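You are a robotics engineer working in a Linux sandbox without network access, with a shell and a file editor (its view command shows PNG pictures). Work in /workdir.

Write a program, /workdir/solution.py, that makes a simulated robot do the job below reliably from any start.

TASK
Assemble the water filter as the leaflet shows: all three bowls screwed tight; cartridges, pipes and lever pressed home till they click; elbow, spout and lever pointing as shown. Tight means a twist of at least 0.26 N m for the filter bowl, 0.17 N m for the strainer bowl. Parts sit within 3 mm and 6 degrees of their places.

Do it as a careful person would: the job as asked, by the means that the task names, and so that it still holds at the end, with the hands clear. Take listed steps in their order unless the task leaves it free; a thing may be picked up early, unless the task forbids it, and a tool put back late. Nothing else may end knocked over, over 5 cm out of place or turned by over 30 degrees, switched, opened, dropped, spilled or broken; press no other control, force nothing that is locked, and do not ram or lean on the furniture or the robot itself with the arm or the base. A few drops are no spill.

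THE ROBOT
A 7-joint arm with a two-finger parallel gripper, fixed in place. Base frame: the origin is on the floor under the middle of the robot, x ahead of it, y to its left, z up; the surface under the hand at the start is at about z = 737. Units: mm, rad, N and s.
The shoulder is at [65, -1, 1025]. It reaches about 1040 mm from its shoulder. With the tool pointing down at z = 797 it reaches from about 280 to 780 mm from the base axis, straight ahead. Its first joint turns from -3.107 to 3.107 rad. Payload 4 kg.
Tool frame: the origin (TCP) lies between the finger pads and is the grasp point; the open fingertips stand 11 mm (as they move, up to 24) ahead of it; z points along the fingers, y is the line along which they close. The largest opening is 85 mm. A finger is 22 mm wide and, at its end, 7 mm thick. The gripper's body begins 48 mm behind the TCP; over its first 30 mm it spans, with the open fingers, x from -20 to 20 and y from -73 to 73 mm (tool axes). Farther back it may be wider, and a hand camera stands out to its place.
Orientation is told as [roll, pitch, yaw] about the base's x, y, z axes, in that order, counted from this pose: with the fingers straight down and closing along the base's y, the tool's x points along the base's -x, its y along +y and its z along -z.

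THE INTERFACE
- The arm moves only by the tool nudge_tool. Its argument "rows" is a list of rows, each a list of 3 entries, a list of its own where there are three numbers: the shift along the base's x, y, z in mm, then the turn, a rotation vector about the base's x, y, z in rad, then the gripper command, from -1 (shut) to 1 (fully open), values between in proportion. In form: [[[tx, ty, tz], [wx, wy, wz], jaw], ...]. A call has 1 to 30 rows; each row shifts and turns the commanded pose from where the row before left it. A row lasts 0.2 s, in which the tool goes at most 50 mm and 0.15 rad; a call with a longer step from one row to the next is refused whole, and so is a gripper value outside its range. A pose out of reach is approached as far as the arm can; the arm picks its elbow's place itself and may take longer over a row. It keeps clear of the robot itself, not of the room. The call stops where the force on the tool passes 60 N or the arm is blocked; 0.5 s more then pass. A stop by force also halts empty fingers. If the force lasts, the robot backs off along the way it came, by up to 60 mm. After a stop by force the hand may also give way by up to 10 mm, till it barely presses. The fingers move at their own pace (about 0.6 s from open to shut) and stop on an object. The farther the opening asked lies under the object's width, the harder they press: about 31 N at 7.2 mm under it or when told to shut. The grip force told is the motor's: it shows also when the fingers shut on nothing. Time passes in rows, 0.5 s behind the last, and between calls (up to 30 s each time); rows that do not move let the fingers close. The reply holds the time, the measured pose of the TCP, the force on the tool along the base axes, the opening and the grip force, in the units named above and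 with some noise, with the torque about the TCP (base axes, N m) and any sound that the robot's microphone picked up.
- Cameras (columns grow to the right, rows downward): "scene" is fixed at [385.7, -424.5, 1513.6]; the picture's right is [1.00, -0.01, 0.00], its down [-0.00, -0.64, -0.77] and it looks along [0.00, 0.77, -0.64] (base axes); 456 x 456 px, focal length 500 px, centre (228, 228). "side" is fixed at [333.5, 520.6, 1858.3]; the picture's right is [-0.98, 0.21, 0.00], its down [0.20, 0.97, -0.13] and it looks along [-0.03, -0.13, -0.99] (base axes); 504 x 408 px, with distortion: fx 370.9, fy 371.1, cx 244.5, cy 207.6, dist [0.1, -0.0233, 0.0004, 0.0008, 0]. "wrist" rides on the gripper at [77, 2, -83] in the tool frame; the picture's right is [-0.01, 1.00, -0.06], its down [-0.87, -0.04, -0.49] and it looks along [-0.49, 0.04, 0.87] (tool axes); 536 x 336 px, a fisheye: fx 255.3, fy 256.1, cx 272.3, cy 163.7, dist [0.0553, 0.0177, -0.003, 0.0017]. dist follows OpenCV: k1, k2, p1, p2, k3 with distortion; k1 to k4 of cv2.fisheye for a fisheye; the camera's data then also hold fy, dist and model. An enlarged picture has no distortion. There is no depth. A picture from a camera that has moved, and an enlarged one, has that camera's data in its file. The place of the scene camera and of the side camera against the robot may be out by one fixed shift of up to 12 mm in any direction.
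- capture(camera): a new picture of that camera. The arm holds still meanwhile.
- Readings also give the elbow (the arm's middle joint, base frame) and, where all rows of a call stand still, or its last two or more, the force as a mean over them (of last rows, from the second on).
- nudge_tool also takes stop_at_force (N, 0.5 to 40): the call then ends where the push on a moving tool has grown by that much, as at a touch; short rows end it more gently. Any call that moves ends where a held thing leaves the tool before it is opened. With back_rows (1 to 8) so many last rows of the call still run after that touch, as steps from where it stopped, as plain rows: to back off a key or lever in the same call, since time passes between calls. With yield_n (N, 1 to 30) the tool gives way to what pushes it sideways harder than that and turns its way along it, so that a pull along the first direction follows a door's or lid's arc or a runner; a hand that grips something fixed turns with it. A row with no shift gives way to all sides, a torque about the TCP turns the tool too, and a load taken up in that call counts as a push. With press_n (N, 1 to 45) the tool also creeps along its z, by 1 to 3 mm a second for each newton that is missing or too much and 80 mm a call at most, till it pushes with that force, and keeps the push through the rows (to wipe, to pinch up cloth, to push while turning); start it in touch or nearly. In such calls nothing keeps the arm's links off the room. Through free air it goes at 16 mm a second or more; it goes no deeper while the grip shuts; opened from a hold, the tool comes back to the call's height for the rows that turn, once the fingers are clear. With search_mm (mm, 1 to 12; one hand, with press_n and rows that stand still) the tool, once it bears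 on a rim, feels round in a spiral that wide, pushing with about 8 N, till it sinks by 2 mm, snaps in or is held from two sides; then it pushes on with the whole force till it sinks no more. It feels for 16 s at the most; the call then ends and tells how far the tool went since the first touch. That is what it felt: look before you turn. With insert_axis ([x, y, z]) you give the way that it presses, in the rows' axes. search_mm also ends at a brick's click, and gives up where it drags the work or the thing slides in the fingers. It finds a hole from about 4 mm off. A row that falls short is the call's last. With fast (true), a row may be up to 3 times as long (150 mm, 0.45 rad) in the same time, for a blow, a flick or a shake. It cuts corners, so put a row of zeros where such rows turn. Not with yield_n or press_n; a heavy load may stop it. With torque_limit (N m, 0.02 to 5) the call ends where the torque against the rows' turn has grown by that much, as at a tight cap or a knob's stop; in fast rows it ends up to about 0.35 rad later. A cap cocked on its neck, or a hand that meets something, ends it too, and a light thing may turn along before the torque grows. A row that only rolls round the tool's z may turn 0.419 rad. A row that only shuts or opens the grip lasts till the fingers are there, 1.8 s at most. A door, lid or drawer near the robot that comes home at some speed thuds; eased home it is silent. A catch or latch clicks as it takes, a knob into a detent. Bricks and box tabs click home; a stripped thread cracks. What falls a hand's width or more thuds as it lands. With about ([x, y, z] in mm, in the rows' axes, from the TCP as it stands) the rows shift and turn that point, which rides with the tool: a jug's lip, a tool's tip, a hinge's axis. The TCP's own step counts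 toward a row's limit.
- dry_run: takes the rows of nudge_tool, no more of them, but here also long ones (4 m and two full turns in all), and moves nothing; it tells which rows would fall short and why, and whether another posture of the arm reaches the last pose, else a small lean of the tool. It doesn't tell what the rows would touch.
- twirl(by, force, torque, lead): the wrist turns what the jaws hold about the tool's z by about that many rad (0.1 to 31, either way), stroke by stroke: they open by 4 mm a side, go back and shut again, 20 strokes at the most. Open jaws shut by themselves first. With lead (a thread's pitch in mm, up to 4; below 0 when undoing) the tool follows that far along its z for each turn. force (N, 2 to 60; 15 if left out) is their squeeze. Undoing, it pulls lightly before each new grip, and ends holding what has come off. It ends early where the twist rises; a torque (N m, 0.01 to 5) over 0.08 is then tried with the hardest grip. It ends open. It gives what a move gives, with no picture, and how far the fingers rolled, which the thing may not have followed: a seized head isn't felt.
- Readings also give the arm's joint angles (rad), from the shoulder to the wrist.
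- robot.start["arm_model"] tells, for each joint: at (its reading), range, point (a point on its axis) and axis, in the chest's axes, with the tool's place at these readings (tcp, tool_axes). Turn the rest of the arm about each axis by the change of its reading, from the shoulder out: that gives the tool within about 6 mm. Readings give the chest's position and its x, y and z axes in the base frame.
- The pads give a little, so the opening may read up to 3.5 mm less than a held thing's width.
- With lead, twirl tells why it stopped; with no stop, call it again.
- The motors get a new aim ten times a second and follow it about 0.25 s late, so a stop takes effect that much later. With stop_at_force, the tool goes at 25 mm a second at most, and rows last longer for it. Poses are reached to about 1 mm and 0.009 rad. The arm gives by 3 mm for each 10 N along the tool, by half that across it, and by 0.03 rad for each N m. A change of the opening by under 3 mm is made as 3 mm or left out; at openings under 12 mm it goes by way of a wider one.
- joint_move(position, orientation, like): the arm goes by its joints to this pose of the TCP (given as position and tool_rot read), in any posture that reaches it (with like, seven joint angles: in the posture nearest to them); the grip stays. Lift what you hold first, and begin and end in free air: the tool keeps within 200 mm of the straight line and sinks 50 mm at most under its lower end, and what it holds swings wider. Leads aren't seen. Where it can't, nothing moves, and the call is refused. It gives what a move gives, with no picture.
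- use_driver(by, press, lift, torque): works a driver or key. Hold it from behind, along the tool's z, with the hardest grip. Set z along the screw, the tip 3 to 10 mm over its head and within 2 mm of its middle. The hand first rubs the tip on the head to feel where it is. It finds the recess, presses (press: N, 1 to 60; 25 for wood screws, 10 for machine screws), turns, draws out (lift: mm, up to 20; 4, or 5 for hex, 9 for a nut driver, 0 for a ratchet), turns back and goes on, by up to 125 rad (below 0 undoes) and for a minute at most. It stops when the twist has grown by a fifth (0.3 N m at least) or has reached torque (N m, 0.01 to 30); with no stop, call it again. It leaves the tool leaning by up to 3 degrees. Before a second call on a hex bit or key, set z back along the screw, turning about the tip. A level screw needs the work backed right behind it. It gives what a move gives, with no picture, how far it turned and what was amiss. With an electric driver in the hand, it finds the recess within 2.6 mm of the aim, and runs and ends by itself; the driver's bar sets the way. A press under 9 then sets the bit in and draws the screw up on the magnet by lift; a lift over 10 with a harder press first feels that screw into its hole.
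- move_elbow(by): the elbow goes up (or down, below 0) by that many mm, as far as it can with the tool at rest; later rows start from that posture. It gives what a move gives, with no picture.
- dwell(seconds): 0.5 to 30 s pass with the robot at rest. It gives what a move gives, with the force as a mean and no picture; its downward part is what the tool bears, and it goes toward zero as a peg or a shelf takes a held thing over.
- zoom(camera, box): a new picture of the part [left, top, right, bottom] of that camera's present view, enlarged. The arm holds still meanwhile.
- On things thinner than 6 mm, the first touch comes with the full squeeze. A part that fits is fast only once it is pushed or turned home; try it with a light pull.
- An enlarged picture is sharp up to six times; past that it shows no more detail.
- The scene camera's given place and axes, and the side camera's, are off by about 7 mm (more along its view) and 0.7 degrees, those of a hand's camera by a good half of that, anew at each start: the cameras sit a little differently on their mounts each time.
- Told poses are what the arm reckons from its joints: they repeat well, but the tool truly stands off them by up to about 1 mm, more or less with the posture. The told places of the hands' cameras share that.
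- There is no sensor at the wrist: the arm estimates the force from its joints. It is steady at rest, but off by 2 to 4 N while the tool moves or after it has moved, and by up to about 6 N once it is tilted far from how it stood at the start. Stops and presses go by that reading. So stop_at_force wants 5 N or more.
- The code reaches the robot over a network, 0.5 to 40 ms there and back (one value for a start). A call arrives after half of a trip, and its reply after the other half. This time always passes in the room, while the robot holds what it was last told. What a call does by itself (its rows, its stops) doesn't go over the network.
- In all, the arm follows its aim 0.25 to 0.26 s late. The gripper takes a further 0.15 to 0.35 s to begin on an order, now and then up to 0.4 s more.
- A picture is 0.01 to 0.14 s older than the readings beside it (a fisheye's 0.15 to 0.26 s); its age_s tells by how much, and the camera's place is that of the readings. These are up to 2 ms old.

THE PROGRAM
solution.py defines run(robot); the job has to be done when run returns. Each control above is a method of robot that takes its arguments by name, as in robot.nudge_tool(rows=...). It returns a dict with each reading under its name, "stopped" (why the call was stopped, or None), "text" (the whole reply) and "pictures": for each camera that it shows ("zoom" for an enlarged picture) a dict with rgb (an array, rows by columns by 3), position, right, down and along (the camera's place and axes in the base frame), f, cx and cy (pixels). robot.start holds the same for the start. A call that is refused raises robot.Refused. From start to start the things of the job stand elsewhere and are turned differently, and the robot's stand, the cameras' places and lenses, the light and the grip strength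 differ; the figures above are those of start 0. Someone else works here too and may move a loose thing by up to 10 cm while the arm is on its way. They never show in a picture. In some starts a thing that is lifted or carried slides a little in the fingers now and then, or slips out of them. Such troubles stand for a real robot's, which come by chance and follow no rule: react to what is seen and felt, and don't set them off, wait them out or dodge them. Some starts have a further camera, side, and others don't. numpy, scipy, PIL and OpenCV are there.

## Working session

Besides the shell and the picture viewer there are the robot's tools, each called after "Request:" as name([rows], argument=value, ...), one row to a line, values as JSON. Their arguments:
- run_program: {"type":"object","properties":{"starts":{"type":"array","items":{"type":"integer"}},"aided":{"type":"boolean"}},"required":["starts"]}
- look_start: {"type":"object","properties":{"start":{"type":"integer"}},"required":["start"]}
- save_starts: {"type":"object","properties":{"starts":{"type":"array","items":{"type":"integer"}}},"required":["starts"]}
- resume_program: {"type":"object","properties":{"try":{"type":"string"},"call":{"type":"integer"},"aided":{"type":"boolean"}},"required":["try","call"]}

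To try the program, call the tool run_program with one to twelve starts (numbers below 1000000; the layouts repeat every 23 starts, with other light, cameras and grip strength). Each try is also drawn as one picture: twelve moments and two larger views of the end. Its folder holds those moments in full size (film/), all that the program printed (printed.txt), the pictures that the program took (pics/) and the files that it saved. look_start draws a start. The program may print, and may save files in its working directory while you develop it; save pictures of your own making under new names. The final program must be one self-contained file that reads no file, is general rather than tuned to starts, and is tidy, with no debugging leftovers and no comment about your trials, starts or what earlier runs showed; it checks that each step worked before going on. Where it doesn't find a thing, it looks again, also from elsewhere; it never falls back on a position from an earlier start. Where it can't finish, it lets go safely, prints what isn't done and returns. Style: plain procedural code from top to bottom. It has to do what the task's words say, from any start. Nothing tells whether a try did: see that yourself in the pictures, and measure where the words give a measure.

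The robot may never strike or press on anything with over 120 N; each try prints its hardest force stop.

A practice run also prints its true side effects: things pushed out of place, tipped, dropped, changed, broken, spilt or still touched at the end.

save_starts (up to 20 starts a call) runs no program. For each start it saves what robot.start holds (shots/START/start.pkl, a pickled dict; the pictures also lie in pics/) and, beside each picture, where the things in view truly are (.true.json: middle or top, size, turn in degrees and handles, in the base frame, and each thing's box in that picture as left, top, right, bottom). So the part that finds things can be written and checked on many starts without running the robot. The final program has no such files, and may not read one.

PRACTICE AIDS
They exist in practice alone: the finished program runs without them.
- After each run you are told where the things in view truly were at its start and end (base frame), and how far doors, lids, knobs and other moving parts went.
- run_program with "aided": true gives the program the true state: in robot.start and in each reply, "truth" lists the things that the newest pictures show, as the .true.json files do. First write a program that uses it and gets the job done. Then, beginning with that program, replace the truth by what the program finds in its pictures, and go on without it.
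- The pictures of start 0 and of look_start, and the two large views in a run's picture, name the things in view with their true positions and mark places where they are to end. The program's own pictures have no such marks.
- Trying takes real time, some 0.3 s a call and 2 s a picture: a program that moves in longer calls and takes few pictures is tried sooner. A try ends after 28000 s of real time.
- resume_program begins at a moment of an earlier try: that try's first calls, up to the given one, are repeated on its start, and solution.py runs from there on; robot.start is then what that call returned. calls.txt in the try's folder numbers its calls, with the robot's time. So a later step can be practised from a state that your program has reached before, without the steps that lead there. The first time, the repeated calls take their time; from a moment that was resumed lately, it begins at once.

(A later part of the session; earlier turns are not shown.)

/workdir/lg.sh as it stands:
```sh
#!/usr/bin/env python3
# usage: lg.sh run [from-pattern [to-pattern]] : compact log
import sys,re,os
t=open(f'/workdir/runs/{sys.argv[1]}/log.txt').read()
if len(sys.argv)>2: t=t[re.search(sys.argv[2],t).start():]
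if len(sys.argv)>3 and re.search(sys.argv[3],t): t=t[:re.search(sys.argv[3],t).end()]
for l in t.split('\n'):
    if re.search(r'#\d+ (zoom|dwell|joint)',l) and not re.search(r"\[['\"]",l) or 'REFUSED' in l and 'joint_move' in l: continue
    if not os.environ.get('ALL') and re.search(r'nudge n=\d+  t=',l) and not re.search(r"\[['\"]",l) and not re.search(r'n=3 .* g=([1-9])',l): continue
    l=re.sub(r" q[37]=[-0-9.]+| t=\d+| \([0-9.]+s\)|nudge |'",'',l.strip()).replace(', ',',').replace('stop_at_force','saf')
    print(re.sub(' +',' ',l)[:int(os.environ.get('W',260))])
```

Request:
run_program(starts=[46,47,48,49,50,51,52,53,54,55,56,57], aided=true)

```text
start 46: the program ran to its end; ended at 1611 s after 807 calls; force stops 0; side effects: none; picture: runs/020_start46/film.png
truly, at the start (base frame, mm): filter manifold middle [311.0, 361.0, 764.0], turned 136.0 degrees; seal ring middle [-32.0, 541.0, 753.0], turned -27.0 degrees; seal ring middle [50.0, 498.0, 753.0], turned -27.0 degrees; strainer gauze middle [279.0, 254.0, 759.0], turned 8.0 degrees; white cartridge middle [117.0, 375.0, 754.0], turned -73.0 degrees; black cartridge middle [137.0, 548.0, 754.0], turned -146.0 degrees; filter bowl middle [171.0, 783.0, 765.0], turned 118.0 degrees; filter bowl middle [68.0, 700.0, 765.0], turned 1.0 degrees; strainer bowl middle [353.0, 152.0, 756.0], turned -77.0 degrees; link pipe middle [482.0, 188.0, 773.0], turned 123.0 degrees; inlet elbow middle [664.0, 71.0, 744.0], turned -154.0 degrees; curved spout middle [561.0, 186.0, 820.0], turned -57.0 degrees; tap lever middle [719.0, 301.0, 748.0], turned 53.0 degrees; leaflet middle [454.0, 506.0, 862.0], turned -44.0 degrees; seal rest middle [9.0, 520.0, 744.0], turned -27.0 degrees
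truly, at the end (base frame, mm): filter manifold middle [309.0, 360.0, 764.0], turned 133.0 degrees; seal ring middle [301.0, 335.0, 772.0], turned -14.0 degrees; seal ring middle [244.0, 396.0, 772.0], turned -29.0 degrees; strainer gauze middle [354.0, 281.0, 793.0], turned 5.0 degrees; white cartridge middle [301.0, 336.0, 819.0], turned -32.0 degrees; black cartridge middle [245.0, 396.0, 819.0], turned -167.0 degrees; filter bowl middle [245.0, 396.0, 829.0], turned 89.0 degrees; filter bowl middle [301.0, 336.0, 829.0], turned 165.0 degrees; strainer bowl middle [353.0, 281.0, 799.0], turned -162.0 degrees; link pipe middle [321.0, 411.0, 803.0], turned 134.0 degrees; inlet elbow middle [434.0, 281.0, 799.0], turned 133.0 degrees; curved spout middle [169.0, 458.0, 850.0], turned 134.0 degrees; tap lever middle [256.0, 485.0, 787.0], turned 134.0 degrees; seal rest middle [9.0, 520.0, 744.0], turned -27.0 degrees; leaflet middle [454.0, 506.0, 862.0], turned -44.0 degrees; burner cap middle [-211.0, 603.0, 744.0], turned 8.0 degrees
The water filter is assembled.

start 47: the program ran to its end; ended at 1753 s after 807 calls; force stops 0; side effects: none; picture: runs/020_start47/film.png
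truly, at the start (base frame, mm): filter manifold middle [365.0, 326.0, 759.0], turned -39.0 degrees; seal ring middle [54.0, 495.0, 747.0], turned -48.0 degrees; seal ring middle [112.0, 430.0, 747.0], turned -48.0 degrees; strainer gauze middle [327.0, 185.0, 754.0], turned 39.0 degrees; white cartridge middle [189.0, 707.0, 748.0], turned -125.0 degrees; black cartridge middle [180.0, 505.0, 748.0], turned 42.0 degrees; filter bowl middle [122.0, 588.0, 760.0], turned 53.0 degrees; filter bowl middle [299.0, 669.0, 760.0], turned -122.0 degrees; strainer bowl middle [504.0, 75.0, 751.0], turned 100.0 degrees; link pipe middle [600.0, 189.0, 769.0], turned 134.0 degrees; inlet elbow middle [736.0, 326.0, 738.0], turned -108.0 degrees; curved spout middle [679.0, 203.0, 816.0], turned -46.0 degrees; tap lever middle [567.0, 27.0, 742.0], turned 79.0 degrees; pipe rack middle [658.0, 173.0, 743.0], turned -46.0 degrees; yellow tray middle [677.0, -258.0, 747.0], turned -50.0 degrees; glass knob middle [853.0, -167.0, 747.0], turned -25.0 degrees
truly, at the end (base frame, mm): filter manifold middle [362.0, 324.0, 759.0], turned -40.0 degrees; seal ring middle [368.0, 349.0, 768.0], turned -48.0 degrees; seal ring middle [432.0, 295.0, 768.0], turned -58.0 degrees; strainer gauze middle [308.0, 399.0, 788.0], turned 133.0 degrees; white cartridge middle [367.0, 349.0, 815.0], turned 141.0 degrees; black cartridge middle [432.0, 295.0, 815.0], turned -39.0 degrees; filter bowl middle [367.0, 349.0, 826.0], turned 19.0 degrees; filter bowl middle [432.0, 295.0, 826.0], turned 153.0 degrees; strainer bowl middle [308.0, 399.0, 795.0], turned -103.0 degrees; link pipe middle [357.0, 271.0, 799.0], turned 141.0 degrees; inlet elbow middle [226.0, 389.0, 795.0], turned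 -41.0 degrees; curved spout middle [516.0, 242.0, 847.0], turned -39.0 degrees; tap lever middle [432.0, 204.0, 783.0], turned -41.0 degrees; pipe rack middle [658.0, 173.0, 743.0], turned -46.0 degrees; leaflet middle [495.0, 474.0, 855.0], turned -40.0 degrees
The water filter is assembled.

start 48: the program ran to its end; ended at 2058 s after 918 calls; force stops 0; side effects: none; picture: runs/020_start48/film.png
truly, at the start (base frame, mm): filter manifold middle [453.0, 393.0, 771.0], turned -40.0 degrees; seal ring middle [129.0, 584.0, 759.0], turned -36.0 degrees; seal ring middle [203.0, 529.0, 759.0], turned -36.0 degrees; strainer gauze middle [458.0, 231.0, 766.0], turned 135.0 degrees; white cartridge middle [336.0, 348.0, 760.0], turned 115.0 degrees; black cartridge middle [262.0, 407.0, 760.0], turned 98.0 degrees; filter bowl middle [196.0, 667.0, 772.0], turned -125.0 degrees; filter bowl middle [314.0, 761.0, 772.0], turned -38.0 degrees; strainer bowl middle [659.0, 119.0, 763.0], turned 109.0 degrees; link pipe middle [712.0, 217.0, 780.0], turned 130.0 degrees; inlet elbow middle [763.0, 359.0, 750.0], turned -73.0 degrees; curved spout middle [793.0, 226.0, 828.0], turned -50.0 degrees; tap lever middle [688.0, 11.0, 754.0], turned -116.0 degrees; leaflet middle [566.0, 529.0, 876.0], turned -40.0 degrees
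truly, at the end (base frame, mm): filter manifold middle [453.0, 393.0, 771.0], turned -40.0 degrees; seal ring middle [458.0, 419.0, 780.0], turned -29.0 degrees; seal ring middle [524.0, 365.0, 780.0], turned -32.0 degrees; strainer gauze middle [398.0, 469.0, 800.0], turned 5.0 degrees; white cartridge middle [458.0, 419.0, 827.0], turned 140.0 degrees; black cartridge middle [523.0, 365.0, 827.0], turned -55.0 degrees; filter bowl middle [458.0, 419.0, 838.0], turned -113.0 degrees; filter bowl middle [523.0, 365.0, 838.0], turned -8.0 degrees; strainer bowl middle [398.0, 468.0, 807.0], turned 66.0 degrees; link pipe middle [448.0, 340.0, 811.0], turned 140.0 degrees; inlet elbow middle [317.0, 459.0, 807.0], turned -41.0 degrees; curved spout middle [607.0, 311.0, 859.0], turned -40.0 degrees; tap lever middle [523.0, 274.0, 795.0], turned -39.0 degrees; pipe rack middle [769.0, 197.0, 755.0], turned -50.0 degrees; leaflet middle [566.0, 529.0, 876.0], turned -40.0 degrees
The water filter is assembled.

start 49: the program ran to its end; ended at 1730 s after 787 calls; force stops 0; side effects: none; picture: runs/020_start49/film.png
truly, at the start (base frame, mm): filter manifold middle [492.0, 338.0, 774.0], turned -47.0 degrees; seal ring middle [194.0, 552.0, 765.0], turned -48.0 degrees; seal ring middle [259.0, 480.0, 765.0], turned -48.0 degrees; strainer gauze middle [473.0, 159.0, 770.0], turned 81.0 degrees; white cartridge middle [111.0, 635.0, 764.0], turned -8.0 degrees; black cartridge middle [325.0, 549.0, 764.0], turned -9.0 degrees; filter bowl middle [406.0, 635.0, 775.0], turned 36.0 degrees; filter bowl middle [231.0, 659.0, 775.0], turned -140.0 degrees; strainer bowl middle [380.0, 278.0, 766.0], turned -103.0 degrees; link pipe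 middle [716.0, 175.0, 784.0], turned 125.0 degrees; inlet elbow middle [650.0, 46.0, 754.0], turned 36.0 degrees; curved spout middle [793.0, 176.0, 829.0], turned -55.0 degrees; tap lever middle [679.0, -27.0, 758.0], turned 77.0 degrees; leaflet middle [614.0, 470.0, 883.0], turned -47.0 degrees
truly, at the end (base frame, mm): filter manifold middle [492.0, 336.0, 774.0], turned -49.0 degrees; seal ring middle [500.0, 359.0, 783.0], turned -52.0 degrees; seal ring middle [553.0, 298.0, 783.0], turned -52.0 degrees; strainer gauze middle [453.0, 416.0, 802.0], turned -57.0 degrees; white cartridge middle [501.0, 359.0, 828.0], turned 175.0 degrees; black cartridge middle [553.0, 298.0, 828.0], turned 29.0 degrees; filter bowl middle [553.0, 298.0, 838.0], turned -39.0 degrees; filter bowl middle [501.0, 359.0, 838.0], turned -148.0 degrees; strainer bowl middle [453.0, 415.0, 809.0], turned 110.0 degrees; link pipe middle [478.0, 287.0, 812.0], turned 131.0 degrees; inlet elbow middle [374.0, 419.0, 809.0], turned -48.0 degrees; curved spout middle [624.0, 234.0, 859.0], turned -49.0 degrees; tap lever middle [538.0, 212.0, 797.0], turned -51.0 degrees; pipe rack middle [768.0, 152.0, 759.0], turned -55.0 degrees; leaflet middle [614.0, 470.0, 883.0], turned -47.0 degrees
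The water filter is assembled.

start 50: the program ran to its end; ended at 1995 s after 867 calls; force stops 0; side effects: none; picture: runs/020_start50/film.png
truly, at the start (base frame, mm): filter manifold middle [478.0, 263.0, 760.0], turned -47.0 degrees; seal ring middle [150.0, 430.0, 751.0], turned -47.0 degrees; seal ring middle [217.0, 359.0, 751.0], turned -47.0 degrees; strainer gauze middle [502.0, 72.0, 756.0], turned -40.0 degrees; white cartridge middle [309.0, 278.0, 750.0], turned 52.0 degrees; black cartridge middle [433.0, 579.0, 750.0], turned -180.0 degrees; filter bowl middle [266.0, 500.0, 761.0], turned 78.0 degrees; filter bowl middle [343.0, 625.0, 761.0], turned 180.0 degrees; strainer bowl middle [882.0, 134.0, 752.0], turned -145.0 degrees; link pipe middle [710.0, 66.0, 769.0], turned 137.0 degrees; inlet elbow middle [823.0, 231.0, 741.0], turned -79.0 degrees; curved spout middle [783.0, 82.0, 812.0], turned -43.0 degrees; tap lever middle [546.0, 23.0, 745.0], turned -133.0 degrees; leaflet middle [605.0, 391.0, 870.0], turned -45.0 degrees; seal rest middle [184.0, 394.0, 742.0], turned -47.0 degrees
truly, at the end (base frame, mm): filter manifold middle [481.0, 271.0, 760.0], turned -52.0 degrees; seal ring middle [491.0, 293.0, 768.0], turned -53.0 degrees; seal ring middle [538.0, 232.0, 768.0], turned -53.0 degrees; strainer gauze middle [448.0, 349.0, 787.0], turned 47.0 degrees; white cartridge middle [491.0, 293.0, 811.0], turned 112.0 degrees; black cartridge middle [538.0, 232.0, 811.0], turned -70.0 degrees; filter bowl middle [491.0, 293.0, 821.0], turned -13.0 degrees; filter bowl middle [538.0, 232.0, 821.0], turned 171.0 degrees; strainer bowl middle [448.0, 349.0, 793.0], turned 48.0 degrees; link pipe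 middle [466.0, 225.0, 796.0], turned -52.0 degrees; inlet elbow middle [373.0, 357.0, 793.0], turned -53.0 degrees; curved spout middle [603.0, 167.0, 841.0], turned -52.0 degrees; tap lever middle [520.0, 151.0, 782.0], turned -53.0 degrees; pipe rack middle [763.0, 55.0, 745.0], turned -43.0 degrees; leaflet middle [611.0, 393.0, 871.0], turned -45.0 degrees
The water filter is assembled.

start 51: the program ran to its end; ended at 1512 s after 733 calls; force stops 0; side effects: none; picture: runs/020_start51/film.png
truly, at the start (base frame, mm): filter manifold middle [490.0, 183.0, 773.0], turned -46.0 degrees; seal ring middle [206.0, 324.0, 762.0], turned -46.0 degrees; seal ring middle [265.0, 263.0, 762.0], turned -46.0 degrees; strainer gauze middle [569.0, -89.0, 769.0], turned 30.0 degrees; white cartridge middle [213.0, 467.0, 763.0], turned 168.0 degrees; black cartridge middle [332.0, 412.0, 763.0], turned -24.0 degrees; filter bowl middle [91.0, 457.0, 774.0], turned 126.0 degrees; filter bowl middle [369.0, 497.0, 774.0], turned -112.0 degrees; strainer bowl middle [436.0, 63.0, 765.0], turned -132.0 degrees; link pipe middle [712.0, -4.0, 783.0], turned 129.0 degrees; inlet elbow middle [679.0, -146.0, 753.0], turned 124.0 degrees; curved spout middle [792.0, 3.0, 830.0], turned -51.0 degrees; tap lever middle [744.0, -153.0, 757.0], turned -44.0 degrees; pipe rack middle [768.0, -24.0, 758.0], turned -51.0 degrees; yellow tray middle [719.0, -453.0, 762.0], turned -46.0 degrees
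truly, at the end (base frame, mm): filter manifold middle [489.0, 183.0, 773.0], turned -46.0 degrees; seal ring middle [496.0, 207.0, 782.0], turned -47.0 degrees; seal ring middle [554.0, 148.0, 782.0], turned -46.0 degrees; strainer gauze middle [442.0, 262.0, 802.0], turned 165.0 degrees; white cartridge middle [496.0, 207.0, 828.0], turned 135.0 degrees; filter bowl middle [496.0, 207.0, 839.0], turned 23.0 degrees; filter bowl middle [554.0, 148.0, 839.0], turned 172.0 degrees; strainer bowl middle [443.0, 262.0, 809.0], turned 119.0 degrees; link pipe middle [478.0, 131.0, 813.0], turned 134.0 degrees; inlet elbow middle [362.0, 261.0, 809.0], turned -46.0 degrees; curved spout middle [631.0, 86.0, 860.0], turned -46.0 degrees; tap lever middle [544.0, 59.0, 797.0], turned -46.0 degrees; pipe rack middle [768.0, -24.0, 758.0], turned -50.0 degrees; leaflet middle [616.0, 306.0, 881.0], turned -46.0 degrees
The water filter is assembled.

start 52: the program ran to its end; ended at 2033 s after 891 calls; force stops 0; side effects: none; picture: runs/020_start52/film.png
truly, at the start (base frame, mm): filter manifold middle [400.0, 381.0, 763.0], turned -42.0 degrees; seal ring middle [90.0, 534.0, 752.0], turned -40.0 degrees; seal ring middle [155.0, 480.0, 752.0], turned -40.0 degrees; strainer gauze middle [429.0, 228.0, 758.0], turned -143.0 degrees; white cartridge middle [194.0, 556.0, 752.0], turned 153.0 degrees; black cartridge middle [94.0, 702.0, 752.0], turned -97.0 degrees; filter bowl middle [290.0, 779.0, 764.0], turned -65.0 degrees; filter bowl middle [237.0, 637.0, 764.0], turned -71.0 degrees; strainer bowl middle [674.0, 83.0, 755.0], turned -175.0 degrees; link pipe middle [656.0, 233.0, 772.0], turned 132.0 degrees; inlet elbow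 middle [786.0, 118.0, 742.0], turned -16.0 degrees; curved spout middle [736.0, 244.0, 820.0], turned -48.0 degrees; tap lever middle [378.0, 244.0, 746.0], turned -70.0 degrees; leaflet middle [537.0, 510.0, 864.0], turned -42.0 degrees; seal rest middle [123.0, 507.0, 743.0], turned -40.0 degrees
truly, at the end (base frame, mm): filter manifold middle [400.0, 381.0, 763.0], turned -41.0 degrees; seal ring middle [407.0, 406.0, 771.0], turned -35.0 degrees; seal ring middle [469.0, 350.0, 771.0], turned -35.0 degrees; strainer gauze middle [348.0, 457.0, 792.0], turned -74.0 degrees; white cartridge middle [406.0, 406.0, 818.0], turned 160.0 degrees; black cartridge middle [469.0, 350.0, 818.0], turned 96.0 degrees; filter bowl middle [469.0, 350.0, 829.0], turned -22.0 degrees; filter bowl middle [406.0, 406.0, 829.0], turned -112.0 degrees; strainer bowl middle [348.0, 457.0, 798.0], turned 67.0 degrees; link pipe middle [394.0, 328.0, 802.0], turned 139.0 degrees; inlet elbow middle [267.0, 449.0, 798.0], turned -42.0 degrees; curved spout middle [551.0, 295.0, 850.0], turned -41.0 degrees; tap lever middle [466.0, 260.0, 787.0], turned -42.0 degrees; pipe rack middle [713.0, 214.0, 747.0], turned -48.0 degrees; leaflet middle [537.0, 510.0, 864.0], turned -42.0 degrees
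The water filter is assembled.

start 53: the program ran to its end; ended at 1565 s after 730 calls; force stops 0; side effects: none; picture: runs/020_start53/film.png
truly, at the start (base frame, mm): filter manifold middle [314.0, 315.0, 775.0], turned -41.0 degrees; seal ring middle [-12.0, 481.0, 763.0], turned -46.0 degrees; seal ring middle [53.0, 415.0, 763.0], turned -46.0 degrees; strainer gauze middle [652.0, 263.0, 771.0], turned 45.0 degrees; white cartridge middle [-16.0, 647.0, 764.0], turned -152.0 degrees; black cartridge middle [139.0, 501.0, 764.0], turned -38.0 degrees; filter bowl middle [190.0, 687.0, 776.0], turned -76.0 degrees; filter bowl middle [54.0, 573.0, 776.0], turned -147.0 degrees; strainer bowl middle [261.0, 193.0, 767.0], turned 21.0 degrees; link pipe middle [485.0, 143.0, 785.0], turned 124.0 degrees; inlet elbow middle [418.0, 87.0, 754.0], turned -125.0 degrees; curved spout middle [567.0, 143.0, 834.0], turned -56.0 degrees; tap lever middle [478.0, 28.0, 758.0], turned -54.0 degrees; leaflet middle [420.0, 474.0, 880.0], turned -39.0 degrees; seal rest middle [21.0, 448.0, 754.0], turned -46.0 degrees
truly, at the end (base frame, mm): filter manifold middle [315.0, 316.0, 775.0], turned -41.0 degrees; seal ring middle [320.0, 341.0, 784.0], turned -40.0 degrees; seal ring middle [386.0, 285.0, 784.0], turned -57.0 degrees; strainer gauze middle [261.0, 394.0, 805.0], turned 32.0 degrees; white cartridge middle [321.0, 342.0, 832.0], turned 139.0 degrees; black cartridge middle [386.0, 285.0, 832.0], turned -71.0 degrees; filter bowl middle [386.0, 285.0, 844.0], turned -3.0 degrees; filter bowl middle [321.0, 342.0, 844.0], turned -152.0 degrees; strainer bowl middle [261.0, 394.0, 812.0], turned 118.0 degrees; link pipe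 middle [308.0, 262.0, 816.0], turned 139.0 degrees; inlet elbow middle [178.0, 386.0, 812.0], turned -41.0 degrees; curved spout middle [470.0, 229.0, 865.0], turned -41.0 degrees; tap lever middle [383.0, 193.0, 800.0], turned -41.0 degrees; pipe rack middle [540.0, 117.0, 759.0], turned -56.0 degrees; leaflet middle [420.0, 474.0, 880.0], turned -39.0 degrees
The water filter is assembled.

start 54: the program ran to its end; ended at 1658 s after 760 calls; force stops 0; side effects: none; picture: runs/020_start54/film.png
truly, at the start (base frame, mm): filter manifold middle [466.0, 260.0, 773.0], turned -42.0 degrees; seal ring middle [148.0, 425.0, 760.0], turned -39.0 degrees; seal ring middle [223.0, 365.0, 760.0], turned -39.0 degrees; strainer gauze middle [457.0, 110.0, 769.0], turned -124.0 degrees; white cartridge middle [268.0, 458.0, 762.0], turned 160.0 degrees; black cartridge middle [208.0, 686.0, 762.0], turned 8.0 degrees; filter bowl middle [202.0, 541.0, 774.0], turned 45.0 degrees; filter bowl middle [323.0, 608.0, 774.0], turned 43.0 degrees; strainer bowl middle [845.0, 188.0, 765.0], turned -95.0 degrees; link pipe middle [655.0, 111.0, 784.0], turned 133.0 degrees; inlet elbow middle [764.0, 241.0, 752.0], turned -125.0 degrees; curved spout middle [738.0, 124.0, 833.0], turned -47.0 degrees; tap lever middle [628.0, 5.0, 756.0], turned 4.0 degrees; leaflet middle [572.0, 423.0, 876.0], turned -43.0 degrees; seal rest middle [186.0, 395.0, 752.0], turned -39.0 degrees; pipe rack middle [715.0, 94.0, 757.0], turned -47.0 degrees
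truly, at the end (base frame, mm): filter manifold middle [467.0, 262.0, 773.0], turned -45.0 degrees; seal ring middle [474.0, 287.0, 783.0], turned -39.0 degrees; seal ring middle [537.0, 225.0, 783.0], turned -38.0 degrees; strainer gauze middle [417.0, 345.0, 804.0], turned -34.0 degrees; white cartridge middle [474.0, 288.0, 832.0], turned 136.0 degrees; black cartridge middle [537.0, 225.0, 832.0], turned -120.0 degrees; filter bowl middle [474.0, 288.0, 843.0], turned -179.0 degrees; filter bowl middle [537.0, 225.0, 843.0], turned -29.0 degrees; strainer bowl middle [417.0, 344.0, 811.0], turned 5.0 degrees; link pipe middle [456.0, 207.0, 815.0], turned 135.0 degrees; inlet elbow middle [331.0, 342.0, 811.0], turned -45.0 degrees; curved spout middle [619.0, 161.0, 865.0], turned -46.0 degrees; tap lever middle [528.0, 131.0, 798.0], turned -45.0 degrees; pipe rack middle [715.0, 94.0, 757.0], turned -47.0 degrees; leaflet middle [572.0, 423.0, 876.0], turned -43.0 degrees
The water filter is assembled.

start 55: the program ran to its end; ended at 2083 s after 888 calls; force stops 0; side effects: none; picture: runs/020_start55/film.png
truly, at the start (base frame, mm): filter manifold middle [481.0, 197.0, 767.0], turned -39.0 degrees; seal ring middle [220.0, 421.0, 756.0], turned -50.0 degrees; seal ring middle [277.0, 353.0, 756.0], turned -50.0 degrees; strainer gauze middle [450.0, 99.0, 762.0], turned -68.0 degrees; white cartridge middle [165.0, 506.0, 757.0], turned -132.0 degrees; black cartridge middle [324.0, 671.0, 757.0], turned 164.0 degrees; filter bowl middle [303.0, 538.0, 768.0], turned -26.0 degrees; filter bowl middle [382.0, 403.0, 768.0], turned 31.0 degrees; strainer bowl middle [616.0, -34.0, 759.0], turned -121.0 degrees; link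 pipe middle [705.0, -10.0, 776.0], turned 140.0 degrees; inlet elbow middle [834.0, 107.0, 747.0], turned -124.0 degrees; curved spout middle [780.0, 12.0, 822.0], turned -40.0 degrees; tap lever middle [682.0, -139.0, 751.0], turned 23.0 degrees; leaflet middle [657.0, 316.0, 868.0], turned -50.0 degrees; pipe rack middle [762.0, -19.0, 751.0], turned -40.0 degrees
truly, at the end (base frame, mm): filter manifold middle [479.0, 199.0, 767.0], turned -41.0 degrees; seal ring middle [484.0, 223.0, 775.0], turned -46.0 degrees; seal ring middle [545.0, 170.0, 775.0], turned -61.0 degrees; strainer gauze middle [428.0, 273.0, 795.0], turned 85.0 degrees; white cartridge middle [484.0, 223.0, 821.0], turned 123.0 degrees; black cartridge middle [546.0, 169.0, 821.0], turned -102.0 degrees; filter bowl middle [546.0, 169.0, 831.0], turned -80.0 degrees; filter bowl middle [484.0, 223.0, 831.0], turned 144.0 degrees; strainer bowl middle [428.0, 272.0, 801.0], turned 75.0 degrees; link pipe middle [472.0, 147.0, 805.0], turned 139.0 degrees; inlet elbow middle [349.0, 265.0, 801.0], turned -41.0 degrees; curved spout middle [625.0, 115.0, 852.0], turned -42.0 degrees; tap lever middle [543.0, 81.0, 790.0], turned -41.0 degrees; leaflet middle [657.0, 316.0, 868.0], turned -50.0 degrees; pipe rack middle [761.0, -19.0, 751.0], turned -40.0 degrees
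The water filter is assembled.

start 56: the program ran to its end; ended at 2052 s after 886 calls; force stops 1, the hardest at 60 N; side effects: none; picture: runs/020_start56/film.png
truly, at the start (base frame, mm): filter manifold middle [406.0, 265.0, 762.0], turned -43.0 degrees; seal ring middle [85.0, 498.0, 752.0], turned -52.0 degrees; seal ring middle [144.0, 422.0, 752.0], turned -52.0 degrees; strainer gauze middle [426.0, 114.0, 757.0], turned 62.0 degrees; white cartridge middle [353.0, 168.0, 752.0], turned -52.0 degrees; black cartridge middle [153.0, 562.0, 752.0], turned -131.0 degrees; filter bowl middle [326.0, 620.0, 763.0], turned -62.0 degrees; filter bowl middle [226.0, 533.0, 763.0], turned 107.0 degrees; strainer bowl middle [529.0, 11.0, 754.0], turned -150.0 degrees; link pipe middle [643.0, 64.0, 771.0], turned 142.0 degrees; inlet elbow middle [767.0, 184.0, 742.0], turned 160.0 degrees; curved spout middle [716.0, 88.0, 816.0], turned -38.0 degrees; tap lever middle [687.0, -63.0, 746.0], turned -49.0 degrees; leaflet middle [527.0, 394.0, 873.0], turned -43.0 degrees; seal rest middle [115.0, 460.0, 743.0], turned -52.0 degrees
truly, at the end (base frame, mm): filter manifold middle [403.0, 262.0, 762.0], turned -43.0 degrees; seal ring middle [468.0, 231.0, 770.0], turned -51.0 degrees; seal ring middle [410.0, 286.0, 770.0], turned -51.0 degrees; strainer gauze middle [357.0, 337.0, 790.0], turned 145.0 degrees; white cartridge middle [410.0, 286.0, 815.0], turned 124.0 degrees; black cartridge middle [468.0, 231.0, 815.0], turned -58.0 degrees; filter bowl middle [468.0, 231.0, 825.0], turned -126.0 degrees; filter bowl middle [410.0, 286.0, 825.0], turned 48.0 degrees; strainer bowl middle [356.0, 337.0, 796.0], turned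 166.0 degrees; link pipe middle [395.0, 212.0, 800.0], turned -44.0 degrees; inlet elbow middle [278.0, 332.0, 796.0], turned -44.0 degrees; curved spout middle [544.0, 175.0, 846.0], turned -43.0 degrees; tap lever middle [462.0, 145.0, 784.0], turned -43.0 degrees; pipe rack middle [700.0, 57.0, 747.0], turned -38.0 degrees; leaflet middle [527.0, 394.0, 873.0], turned -43.0 degrees
The water filter is assembled.

start 57: the program ran to its end; ended at 1612 s after 735 calls; force stops 0; side effects: none; picture: runs/020_start57/film.png
truly, at the start (base frame, mm): filter manifold middle [513.0, 240.0, 760.0], turned -46.0 degrees; seal ring middle [218.0, 409.0, 748.0], turned -22.0 degrees; seal ring middle [306.0, 374.0, 748.0], turned -22.0 degrees; strainer gauze middle [664.0, 66.0, 755.0], turned -180.0 degrees; white cartridge middle [304.0, 497.0, 749.0], turned 148.0 degrees; black cartridge middle [434.0, 142.0, 749.0], turned 100.0 degrees; filter bowl middle [441.0, 550.0, 761.0], turned -140.0 degrees; filter bowl middle [334.0, 634.0, 761.0], turned 52.0 degrees; strainer bowl middle [694.0, -90.0, 752.0], turned -38.0 degrees; link pipe middle [743.0, 52.0, 770.0], turned 121.0 degrees; inlet elbow middle [625.0, -31.0, 739.0], turned -62.0 degrees; curved spout middle [824.0, 48.0, 818.0], turned -59.0 degrees; tap lever middle [876.0, 145.0, 743.0], turned 134.0 degrees
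truly, at the end (base frame, mm): filter manifold middle [513.0, 240.0, 760.0], turned -46.0 degrees; seal ring middle [521.0, 265.0, 769.0], turned -21.0 degrees; seal ring middle [581.0, 204.0, 769.0], turned -24.0 degrees; strainer gauze middle [467.0, 321.0, 790.0], turned -122.0 degrees; white cartridge middle [521.0, 265.0, 816.0], turned 134.0 degrees; black cartridge middle [580.0, 204.0, 816.0], turned -121.0 degrees; filter bowl middle [521.0, 265.0, 827.0], turned 177.0 degrees; filter bowl middle [580.0, 204.0, 827.0], turned -18.0 degrees; strainer bowl middle [466.0, 321.0, 796.0], turned -165.0 degrees; link pipe middle [502.0, 187.0, 800.0], turned 134.0 degrees; inlet elbow middle [383.0, 320.0, 796.0], turned -46.0 degrees; curved spout middle [659.0, 141.0, 849.0], turned -46.0 degrees; tap lever middle [571.0, 113.0, 784.0], turned -44.0 degrees; leaflet middle [639.0, 363.0, 868.0], turned -46.0 degrees; pipe rack middle [796.0, 23.0, 744.0], turned -59.0 degrees
The water filter is assembled.
```

```bash
cd /workdir && cp -r src tmp/src_020 && python dev/story.py 020 | sed -E 's/T\([^)]*\) ?//g' | grep -E "==|!|lost|MOVED|FORCE|pressF|push|NOPLAN|FAIL|left|refind| i " | cut -c1-200; python dev/odd.py 020 | cut -c1-200 | head -50
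```

```text
== 020_start46
0 ok @54  P0.2 put E42.2/16 push E33.7/0
== 020_start47
1 ok @98  P0.3 put E35.8/8 push E34.3/1
3 ok @199  P1.1 put pressF E40.6/0 pressT push E32.6/0
== 020_start48
10 ok @658  P0.2 put pressF E40.3/0 pressT push E39.2/0
11 ok @726  P2.0 put! lay P5.7 put E34.6/0 pressT pp E33.2/0
== 020_start49
3 ok @178  P0.9 reach! g! P0.6 put pressT E32.3/0
== 020_start50
7 ok @414  p4.6 reach! g! P4.1 put E36.2/0 screwT E36.5/0 screwT E32.4/0
== 020_start51
3 ok @178  P0.8 reach! g! P1.0 put pressT E32.6/0
== 020_start52
3 ok @177  p2.2 #195left lost lay P0.7 put pressT E32.9/0
9 ok @577  p4.9 #596left lost lay P3.7 put! lay P4.0 put! lay P2.6 put E35.0/0 pressT pp E33.6/0
== 020_start53
== 020_start54
1 ok @98  P0.2 put E34.9/8 push E34.6/1
== 020_start55
11 ok @820  P0.1 put pressT E35.4/0 pressF push E35.0/1
== 020_start56
2 ok @139  P1.7 put pressF E41.4/0 pressT push E32.6/0
7 ok @460  P1.6 reach! g! P1.2 put E37.7/0 screwT E32.4/0
9 ok @630  p3.5 #645FORCE60 g! p4.1 g! iii p7.2 lay P2.1 put E35.1/0 pressT pp E32.8/0
== 020_start57
10 ok @610  P2.6 put E40.6/0 pp E40.7/0 pressT push E39.7/0
== 020_start46 steps ok 12 ['real 3306']
   0: push_from_above seal ring 1 False @100 | 4: track_manifold v[321] q=0.85 d=[ 0.4 -0.8 0. ] rot=[-0.0,-0.0,-0.02] | 9: see_in_hand v[615,616] q=0.78 d=[-0.6 0.3 0.4] rot=[0.02,-0.01,0.17]
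== 020_start47 steps ok 12 ['real 3553']
   1: push_from_above seal ring 2 False @147 | 3: press False @229 | 3: push_from_above black cartridge True @247 | 9: see_in_hand v[606,607] q=0.56 d=[-16.6 -0. 13.8] rot=[0.0,0.36,0.0] | 9: see_in_h
== 020_start48 steps ok 12 ['real 3049']
   9: see_in_hand v[580,581] q=0.67 d=[ 4. -0.3 -5. ] rot=[-0.01,0.05,0.0] | 9: lay_down None @589 | 9: track_manifold v[614,615] q=0.64 d=[ 0.7 -2.5 0. ] rot=[0.0,-0.0,0.01] | 9: see_in_hand v[621,62
== 020_start49 steps ok 12 ['real 3517']
   1: see_in_hand v[112,113] q=0.84 d=[-0.3 0.4 -2.4] rot=[0.01,0.0,-0.0] | 3: reach_for black cartridge None @191 | 4: track_manifold v[307] q=0.81 d=[-1.4 -1.5 -0. ] rot=[0.0,0.0,-0.02] | 5: lay_dow
== 020_start50 steps ok 12 ['real 4230']
   4: track_manifold v[299] q=0.73 d=[-1.6 2.5 -0. ] rot=[0.0,-0.0,-0.07] | 5: see_in_hand v[328,329] q=0.84 d=[ 1.2 -2.4 3. ] rot=[-0.01,-0.01,-0.0] | 5: track_manifold v[376] q=0.77 d=[ 1.1 3.5 -0. 
== 020_start51 steps ok 12 ['real 2968']
   1: see_in_hand v[113,114] q=0.85 d=[-0.1 -1.2 -2.4] rot=[-0.02,0.0,-0.0] | 3: reach_for black cartridge None @192 | 9: see_in_hand v[590,591] q=0.74 d=[ 0.5 0. -0.3] rot=[-0.01,0.0,0.17]
== 020_start52 steps ok 12 ['real 4378']
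   3: give_up_for_lost None @197 | 3: lay_down None @197 | 9: give_up_for_lost None @598 | 9: lay_down None @598 | 9: see_in_hand v[625,626] q=0.72 d=[ 2.9 0.2 -0.1] rot=[-0.02,0.3,0.0] | 9: track_man
== 020_start53 steps ok 12 ['real 3024']
   9: see_in_hand v[592,593] q=0.76 d=[-0.7 0.9 0.1] rot=[-0.01,-0.02,0.17] | 11: see_in_hand v[693,694] q=0.84 d=[-1.7 1.7 2.8] rot=[-0.01,-0.01,0.01]
== 020_start54 steps ok 12 ['real 3574']
   1: push_from_above seal ring 2 False @144 | 5: track_manifold v[389] q=0.83 d=[0. 1.4 0. ] rot=[-0.0,-0.0,-0.02] | 9: see_in_hand v[596,597] q=0.44 d=[-0.3 -0.3 0.5] rot=[-0.01,0.0,-0.0] | 9: see_i
== 020_start55 steps ok 12 ['real 4208']
   4: track_manifold v[297] q=0.81 d=[-1.4 -0.9 0. ] rot=[-0.0,0.0,-0.03] | 5: track_manifold v[376] q=0.86 d=[-0.2 0.1 0. ] rot=[0.0,0.0,-0.02] | 7: track_manifold v[515] q=0.79 d=[-2.1 2.7 0. ] rot=
== 020_start56 steps ok 12 ['real 4128']
   2: press False @169 | 2: push_from_above white cartridge True @188 | 5: lay_down None @340 | 5: see_in_hand v[364,365] q=0.49 d=[-0.3 0.1 0.5] rot=[-0.0,0.01,-0.0] | 5: see_in_hand v[364,365] q=0.8
== 020_start57 steps ok 12 ['real 3515']
   9: see_in_hand v[569,570] q=0.77 d=[ 0. 0.2 -1. ] rot=[-0.01,-0.01,0.14] | 10: push_from_above tap lever True @679
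```

```bash
cd /workdir && W=190 ./lg.sh 020_start50 'checkpoint 7' 'STEP 7' 2>/dev/null | grep -v recheck | sed -E 's/; the commanded.*//; s/stops so far[^]]*//; s/stopped in row/row/; s/the torque grew by the amount asked/TQ/' | head -80
```

```text
checkpoint 7 414 real 2084
fit <genexpr> v[420,423] q=0.66 d=[ 0.7 -0.2 -0.4] rot=[-0.0,0.01,-0.03]
fit <genexpr> v[420,423] q=0.53 d=[ 3. 1.2 -0.4] rot=[-0.0,0.0,-0.05]
> plan_moves strainer bowl [(4.6,tilt 75 w 35,False)] @423
fit reach_for v[427] q=0.06 d=[-0.1 -0.1 -0. ] rot=[0.0,-0.0,-0.0]
> reach_for strainer bowl None @427
> grasp strainer bowl False @427
fit <genexpr> v[433,436] q=0.78 d=[ 0. -0.5 -0. ] rot=[-0.0,0.01,-0.03]
fit <genexpr> v[433,436] q=0.62 d=[ 2.5 1.1 -0.3] rot=[0.0,-0.01,-0.03]
> plan_moves strainer bowl [(4.1,tilt 80 w 35,True)] @436
fit reach_for v[440] q=0.69 d=[-0.4 0.8 0. ] rot=[0.0,-0.0,-0.01]
#441 n=5 {saf: 9} p=[817.8,145.0,768.4] F=[0.2,0.9,3.5] M=[-0.09,0.18,-0.1] w=57.1 g=0.0 
#442 n=3 p=[817.8,145.1,768.5] F=[0.52,0.92,3.38] M=[-0.11,0.19,-0.1] w=34.5 g=41.4 
#443 n=7 {saf: 12} p=[809.2,158.4,826.8] F=[-1.4,-1.2,0.1] M=[0.17,-0.29,0.14] w=34.5 g=40.9 
fit see_in_hand v[450,451] q=0.77 d=[-0.3 -0.3 0.3] rot=[0.01,0.01,-0.0]
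fit see_in_hand v[450,451] q=0.78 d=[-0.4 -0.2 0.4] rot=[0.01,0.01,-0.0]
fit track_manifold v[452,453] q=0.76 d=[-0.3 2.5 -0. ] rot=[0.0,0.0,0.01]
#454 n=2 {saf: 9} p=[434.6,359.5,847.9] F=[-0.2,-3.4,-1.2] M=[0.07,-0.37,0.43] w=34.5 g=41.2 
#455 n=3 {saf: 9} p=[433.9,359.4,818.8] F=[-0.4,-1.7,0.5] M=[0.16,-0.14,0.17] w=34.5 g=40.7 
fit see_in_hand v[457,458] q=0.76 d=[-0. 0. -0.] rot=[0.0,0.01,-0.0]
fit see_in_hand v[457,458] q=0.76 d=[-0. 0. -0.] rot=[0.0,0.01,-0.0]
#459 n=1 {saf: 9} p=[433.9,359.6,812.5] F=[-2.4,-2.9,-0.6] M=[-0.01,-0.27,0.64] w=34.5 g=40.6 
#460 n=9 {saf: 7} p=[434.7,360.0,808.4] F=[-2.1,-1.8,0.8] M=[0.0,-0.27,0.37] w=34.5 g=40.9 ["row 9: the force on the tool changed by as much as was asked
#461 n=2 {press_n: 8,insert_axis: [0,0,-1],search_mm: 3} p=[435.7,358.1,801.7] F=[-3.42,-3.02,5.85] M=[0.17,-0.29,0.51] w=34.5 g=41.1 [the tool went since the first touch: [1.2,-1.6,-6.9],st
> put_on_seat True foot [ 1.9 0.4 36.4] @461
fit track_manifold v[472] q=0.80 d=[ 1.8 -1. -0. ] rot=[0.0,-0.0,-0.01]
fit examine v[467,470,471] q=0.70 d=[-0.6 -0.1 -0.2] rot=[0.01,-0.01,-0.0]
> examine strainer bowl True off [-0.3 -0.2] foot 36.2 tilt 0.8 yaw -165.4 @472
> clear_sweep strainer bowl 1.78 @472
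#475 n=4 {saf: 9} p=[449.7,348.3,825.8] F=[0.2,-1.2,4.7] M=[0.1,0.11,-0.11] w=45.2 g=0.1 
#476 n=3 p=[449.4,347.4,826.1] F=[0.24,-2.15,5.04] M=[0.04,0.03,-0.03] w=33.9 g=19.6 
#477 n=13 {torque_limit: 0.47} p=[448.3,346.2,824.9] F=[-2.1,-6.0,6.6] M=[0.01,0.14,-0.01] w=33.9 g=19.9 
#479 n=13 {torque_limit: 1.0} p=[451.5,349.8,824.4] F=[-0.6,-1.7,2.1] M=[0.22,-0.24,-0.08] w=44.4 g=0.0 
#480 n=3 p=[451.4,347.3,825.1] F=[-1.88,-2.62,4.46] M=[-0.34,-0.22,0.05] w=34.5 g=19.4 
#481 n=9 {torque_limit: 0.47} p=[449.5,345.0,824.3] F=[-1.8,-9.4,8.9] M=[-0.09,0.07,-0.17] w=34.5 g=20.5 
#482 n=3 p=[449.7,345.4,824.4] F=[-3.47,-9.22,8.63] M=[-0.44,0.18,-0.13] w=34.5 g=49.8 
#483 n=15 {torque_limit: 0.27} p=[448.4,345.1,823.9] F=[-5.1,-11.8,6.7] M=[-0.65,0.14,-0.1] w=34.5 g=49.7 
#485 n=12 {torque_limit: 1.0} p=[450.3,353.7,823.9] F=[-1.8,-5.2,4.1] M=[-0.03,0.2,-0.04] w=46.1 g=2.5 
#486 n=3 p=[451.7,348.0,825.1] F=[-3.28,-9.97,8.35] M=[-0.6,-0.1,0.07] w=34.5 g=19.2 
#487 n=3 p=[451.7,348.0,825.1] F=[-3.17,-11.99,9.82] M=[-0.41,-0.29,0.04] w=34.5 g=49.5 
#488 n=22 {torque_limit: 0.27} p=[450.3,346.3,824.7] F=[-2.5,-13.7,10.3] M=[-0.82,0.04,-0.07] w=34.5 g=49.0 
#489 n=22 {torque_limit: 0.27} p=[447.8,346.9,824.1] F=[-5.0,-16.5,12.3] M=[-0.78,0.54,-0.01] w=34.5 g=49.5 
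#491 n=12 {torque_limit: 1.0} p=[449.6,355.5,821.0] F=[-2.7,-8.1,5.8] M=[-0.13,-0.13,-0.06] w=46.1 g=4.1 
#492 n=3 p=[451.4,349.5,822.6] F=[-1.59,-11.95,9.71] M=[-0.91,0.18,-0.03] w=34.5 g=18.5 
#493 n=3 p=[451.4,349.5,822.7] F=[-1.75,-13.42,9.86] M=[-0.71,-0.02,0.04] w=34.5 g=49.3 
#494 n=22 {torque_limit: 0.27} p=[451.1,349.2,822.7] F=[-0.9,0.6,1.7] M=[-0.13,-0.1,-0.05] w=34.5 g=49.4 [row 3: TQ
#495 n=26 {torque_limit: 0.42000000000000004} p=[450.9,349.1,822.7] F=[0.6,1.3,2.3] M=[-0.28,0.09,-0.06] w=34.5 g=49.5 [row 4: TQ
#496 n=26 {torque_limit: 0.42000000000000004} p=[450.1,348.4,822.6] F=[2.4,-1.6,3.7] M=[0.2,0.31,-0.02] w=34.5 g=48.9 [row 25: TQ
> screw_tight strainer bowl True @498
fit track_manifold v[507] q=0.88 d=[-0.6 0.9 0. ] rot=[-0.0,0.0,0.01]
fit examine v[502,505,506] q=0.81 d=[-0.3 0.6 0.2] rot=[-0.01,-0.0,-0.0]
> examine strainer bowl True off [-0.4 0.1] foot 36.5 tilt 0.5 yaw -165.4 @507
> clear_sweep strainer bowl 1.78 @507
#511 n=4 {saf: 9} p=[448.3,349.3,825.3] F=[0.4,0.7,5.4] M=[-0.13,0.06,0.0] w=45.2 g=0.0 
#512 n=3 p=[448.3,349.3,825.2] F=[0.76,0.67,4.88] M=[-0.16,0.16,0.02] w=33.9 g=19.9 
#513 n=13 {torque_limit: 0.47} p=[447.8,348.7,824.3] F=[-3.3,-0.4,3.4] M=[-0.16,-0.29,-0.01] w=33.9 g=19.3 
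#515 n=13 {torque_limit: 1.0} p=[448.2,348.9,825.4] F=[-0.8,-0.9,2.7] M=[0.07,-0.16,-0.05] w=44.4 g=0.1 
#516 n=3 p=[448.4,349.3,825.4] F=[-0.45,-0.93,2.73] M=[0.16,-0.14,0.07] w=34.5 g=19.4 
#517 n=12 {torque_limit: 0.47} p=[447.8,348.5,824.3] F=[-0.8,-1.7,5.6] M=[0.16,0.17,-0.1] w=34.5 g=19.9 
#519 n=12 {torque_limit: 1.0} p=[448.5,349.3,823.8] F=[0.3,-0.8,3.0] M=[0.06,0.12,-0.21] w=44.7 g=0.0 
#520 n=3 p=[448.6,349.4,823.8] F=[0.28,-0.6,3.82] M=[0.01,0.11,-0.22] w=33.9 g=19.6 
#521 n=3 p=[448.6,349.4,823.9] F=[0.18,-0.63,4.16] M=[0.03,0.14,-0.21] w=33.9 g=49.5 
#522 n=22 {torque_limit: 0.27} p=[448.5,349.1,823.7] F=[1.7,-0.8,3.0] M=[0.04,0.12,-0.09] w=33.9 g=49.9 [row 8: TQ
#523 n=26 {torque_limit: 0.42000000000000004} p=[448.4,348.9,823.6] F=[0.1,-0.1,4.3] M=[-0.11,0.02,0.04] w=33.9 g=49.1 
#524 n=16 {torque_limit: 0.27} p=[448.0,348.3,823.4] F=[0.7,-0.3,-2.2] M=[0.05,0.03,-0.12] w=33.9 g=49.9 
#525 n=16 {torque_limit: 0.27} p=[447.9,348.4,823.0] F=[-3.1,-2.4,-1.2] M=[-0.04,-0.01,-0.08] w=33.9 g=49.4 
#527 n=12 {torque_limit: 1.0} p=[449.9,349.9,826.8] F=[-0.8,0.6,3.9] M=[-0.11,-0.15,-0.15] w=44.7 g=0.1 
#528 n=3 p=[449.9,349.5,826.8] F=[-0.74,-1.16,3.64] M=[-0.06,-0.19,-0.09] w=34.5 g=19.6 
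#529 n=3 p=[449.9,349.4,826.9] F=[-0.73,-0.65,3.59] M=[-0.11,-0.17,-0.1] w=34.5 g=49.6 
#530 n=22 {torque_limit: 0.27} p=[449.2,348.0,826.2] F=[0.0,-2.8,7.1] M=[0.2,-0.4,-0.14] w=34.5 g=49.8 
#531 n=22 {torque_limit: 0.27} p=[447.8,347.7,825.9] F=[-4.4,-4.1,14.9] M=[-0.42,-0.45,-0.09] w=34.5 g=49.8 
#533 n=12 {torque_limit: 1.0} p=[447.6,351.6,818.4] F=[-0.9,0.6,3.5] M=[-0.16,-0.16,0.01] w=45.2 g=0.0 
#534 n=3 p=[447.7,349.8,818.7] F=[-1.05,-0.46,4.88] M=[-0.29,-0.14,0.01] w=34.5 g=20.0 
#535 n=3 p=[447.7,349.8,818.8] F=[-1.02,-0.9,5.59] M=[-0.24,-0.15,0.02] w=34.5 g=49.7 
#536 n=22 {torque_limit: 0.27} p=[447.9,349.5,818.7] F=[-0.7,0.5,-7.8] M=[-0.11,0.11,-0.05] w=34.5 g=49.2 
#537 n=22 {torque_limit: 0.27} p=[448.6,348.1,821.6] F=[-1.3,-0.8,-10.9] M=[0.31,0.26,-0.05] w=34.5 g=49.3 
#539 n=12 {torque_limit: 1.0} p=[448.9,349.5,826.5] F=[0.2,-1.3,1.3] M=[0.21,-0.05,-0.08] w=45.2 g=0.0 
#540 n=3 p=[449.1,349.0,826.5] F=[0.34,-0.76,2.27] M=[0.06,-0.01,-0.11] w=33.9 g=19.1 
#541 n=3 p=[449.1,349.0,826.6] F=[0.53,-0.29,2.46] M=[0.04,-0.02,-0.1] w=33.9 g=49.7 
#542 n=22 {torque_limit: 0.27} p=[449.1,348.7,826.5] F=[-1.2,-0.8,3.7] M=[0.06,-0.3,-0.07] w=33.9 g=49.8 [row 4: TQ
```

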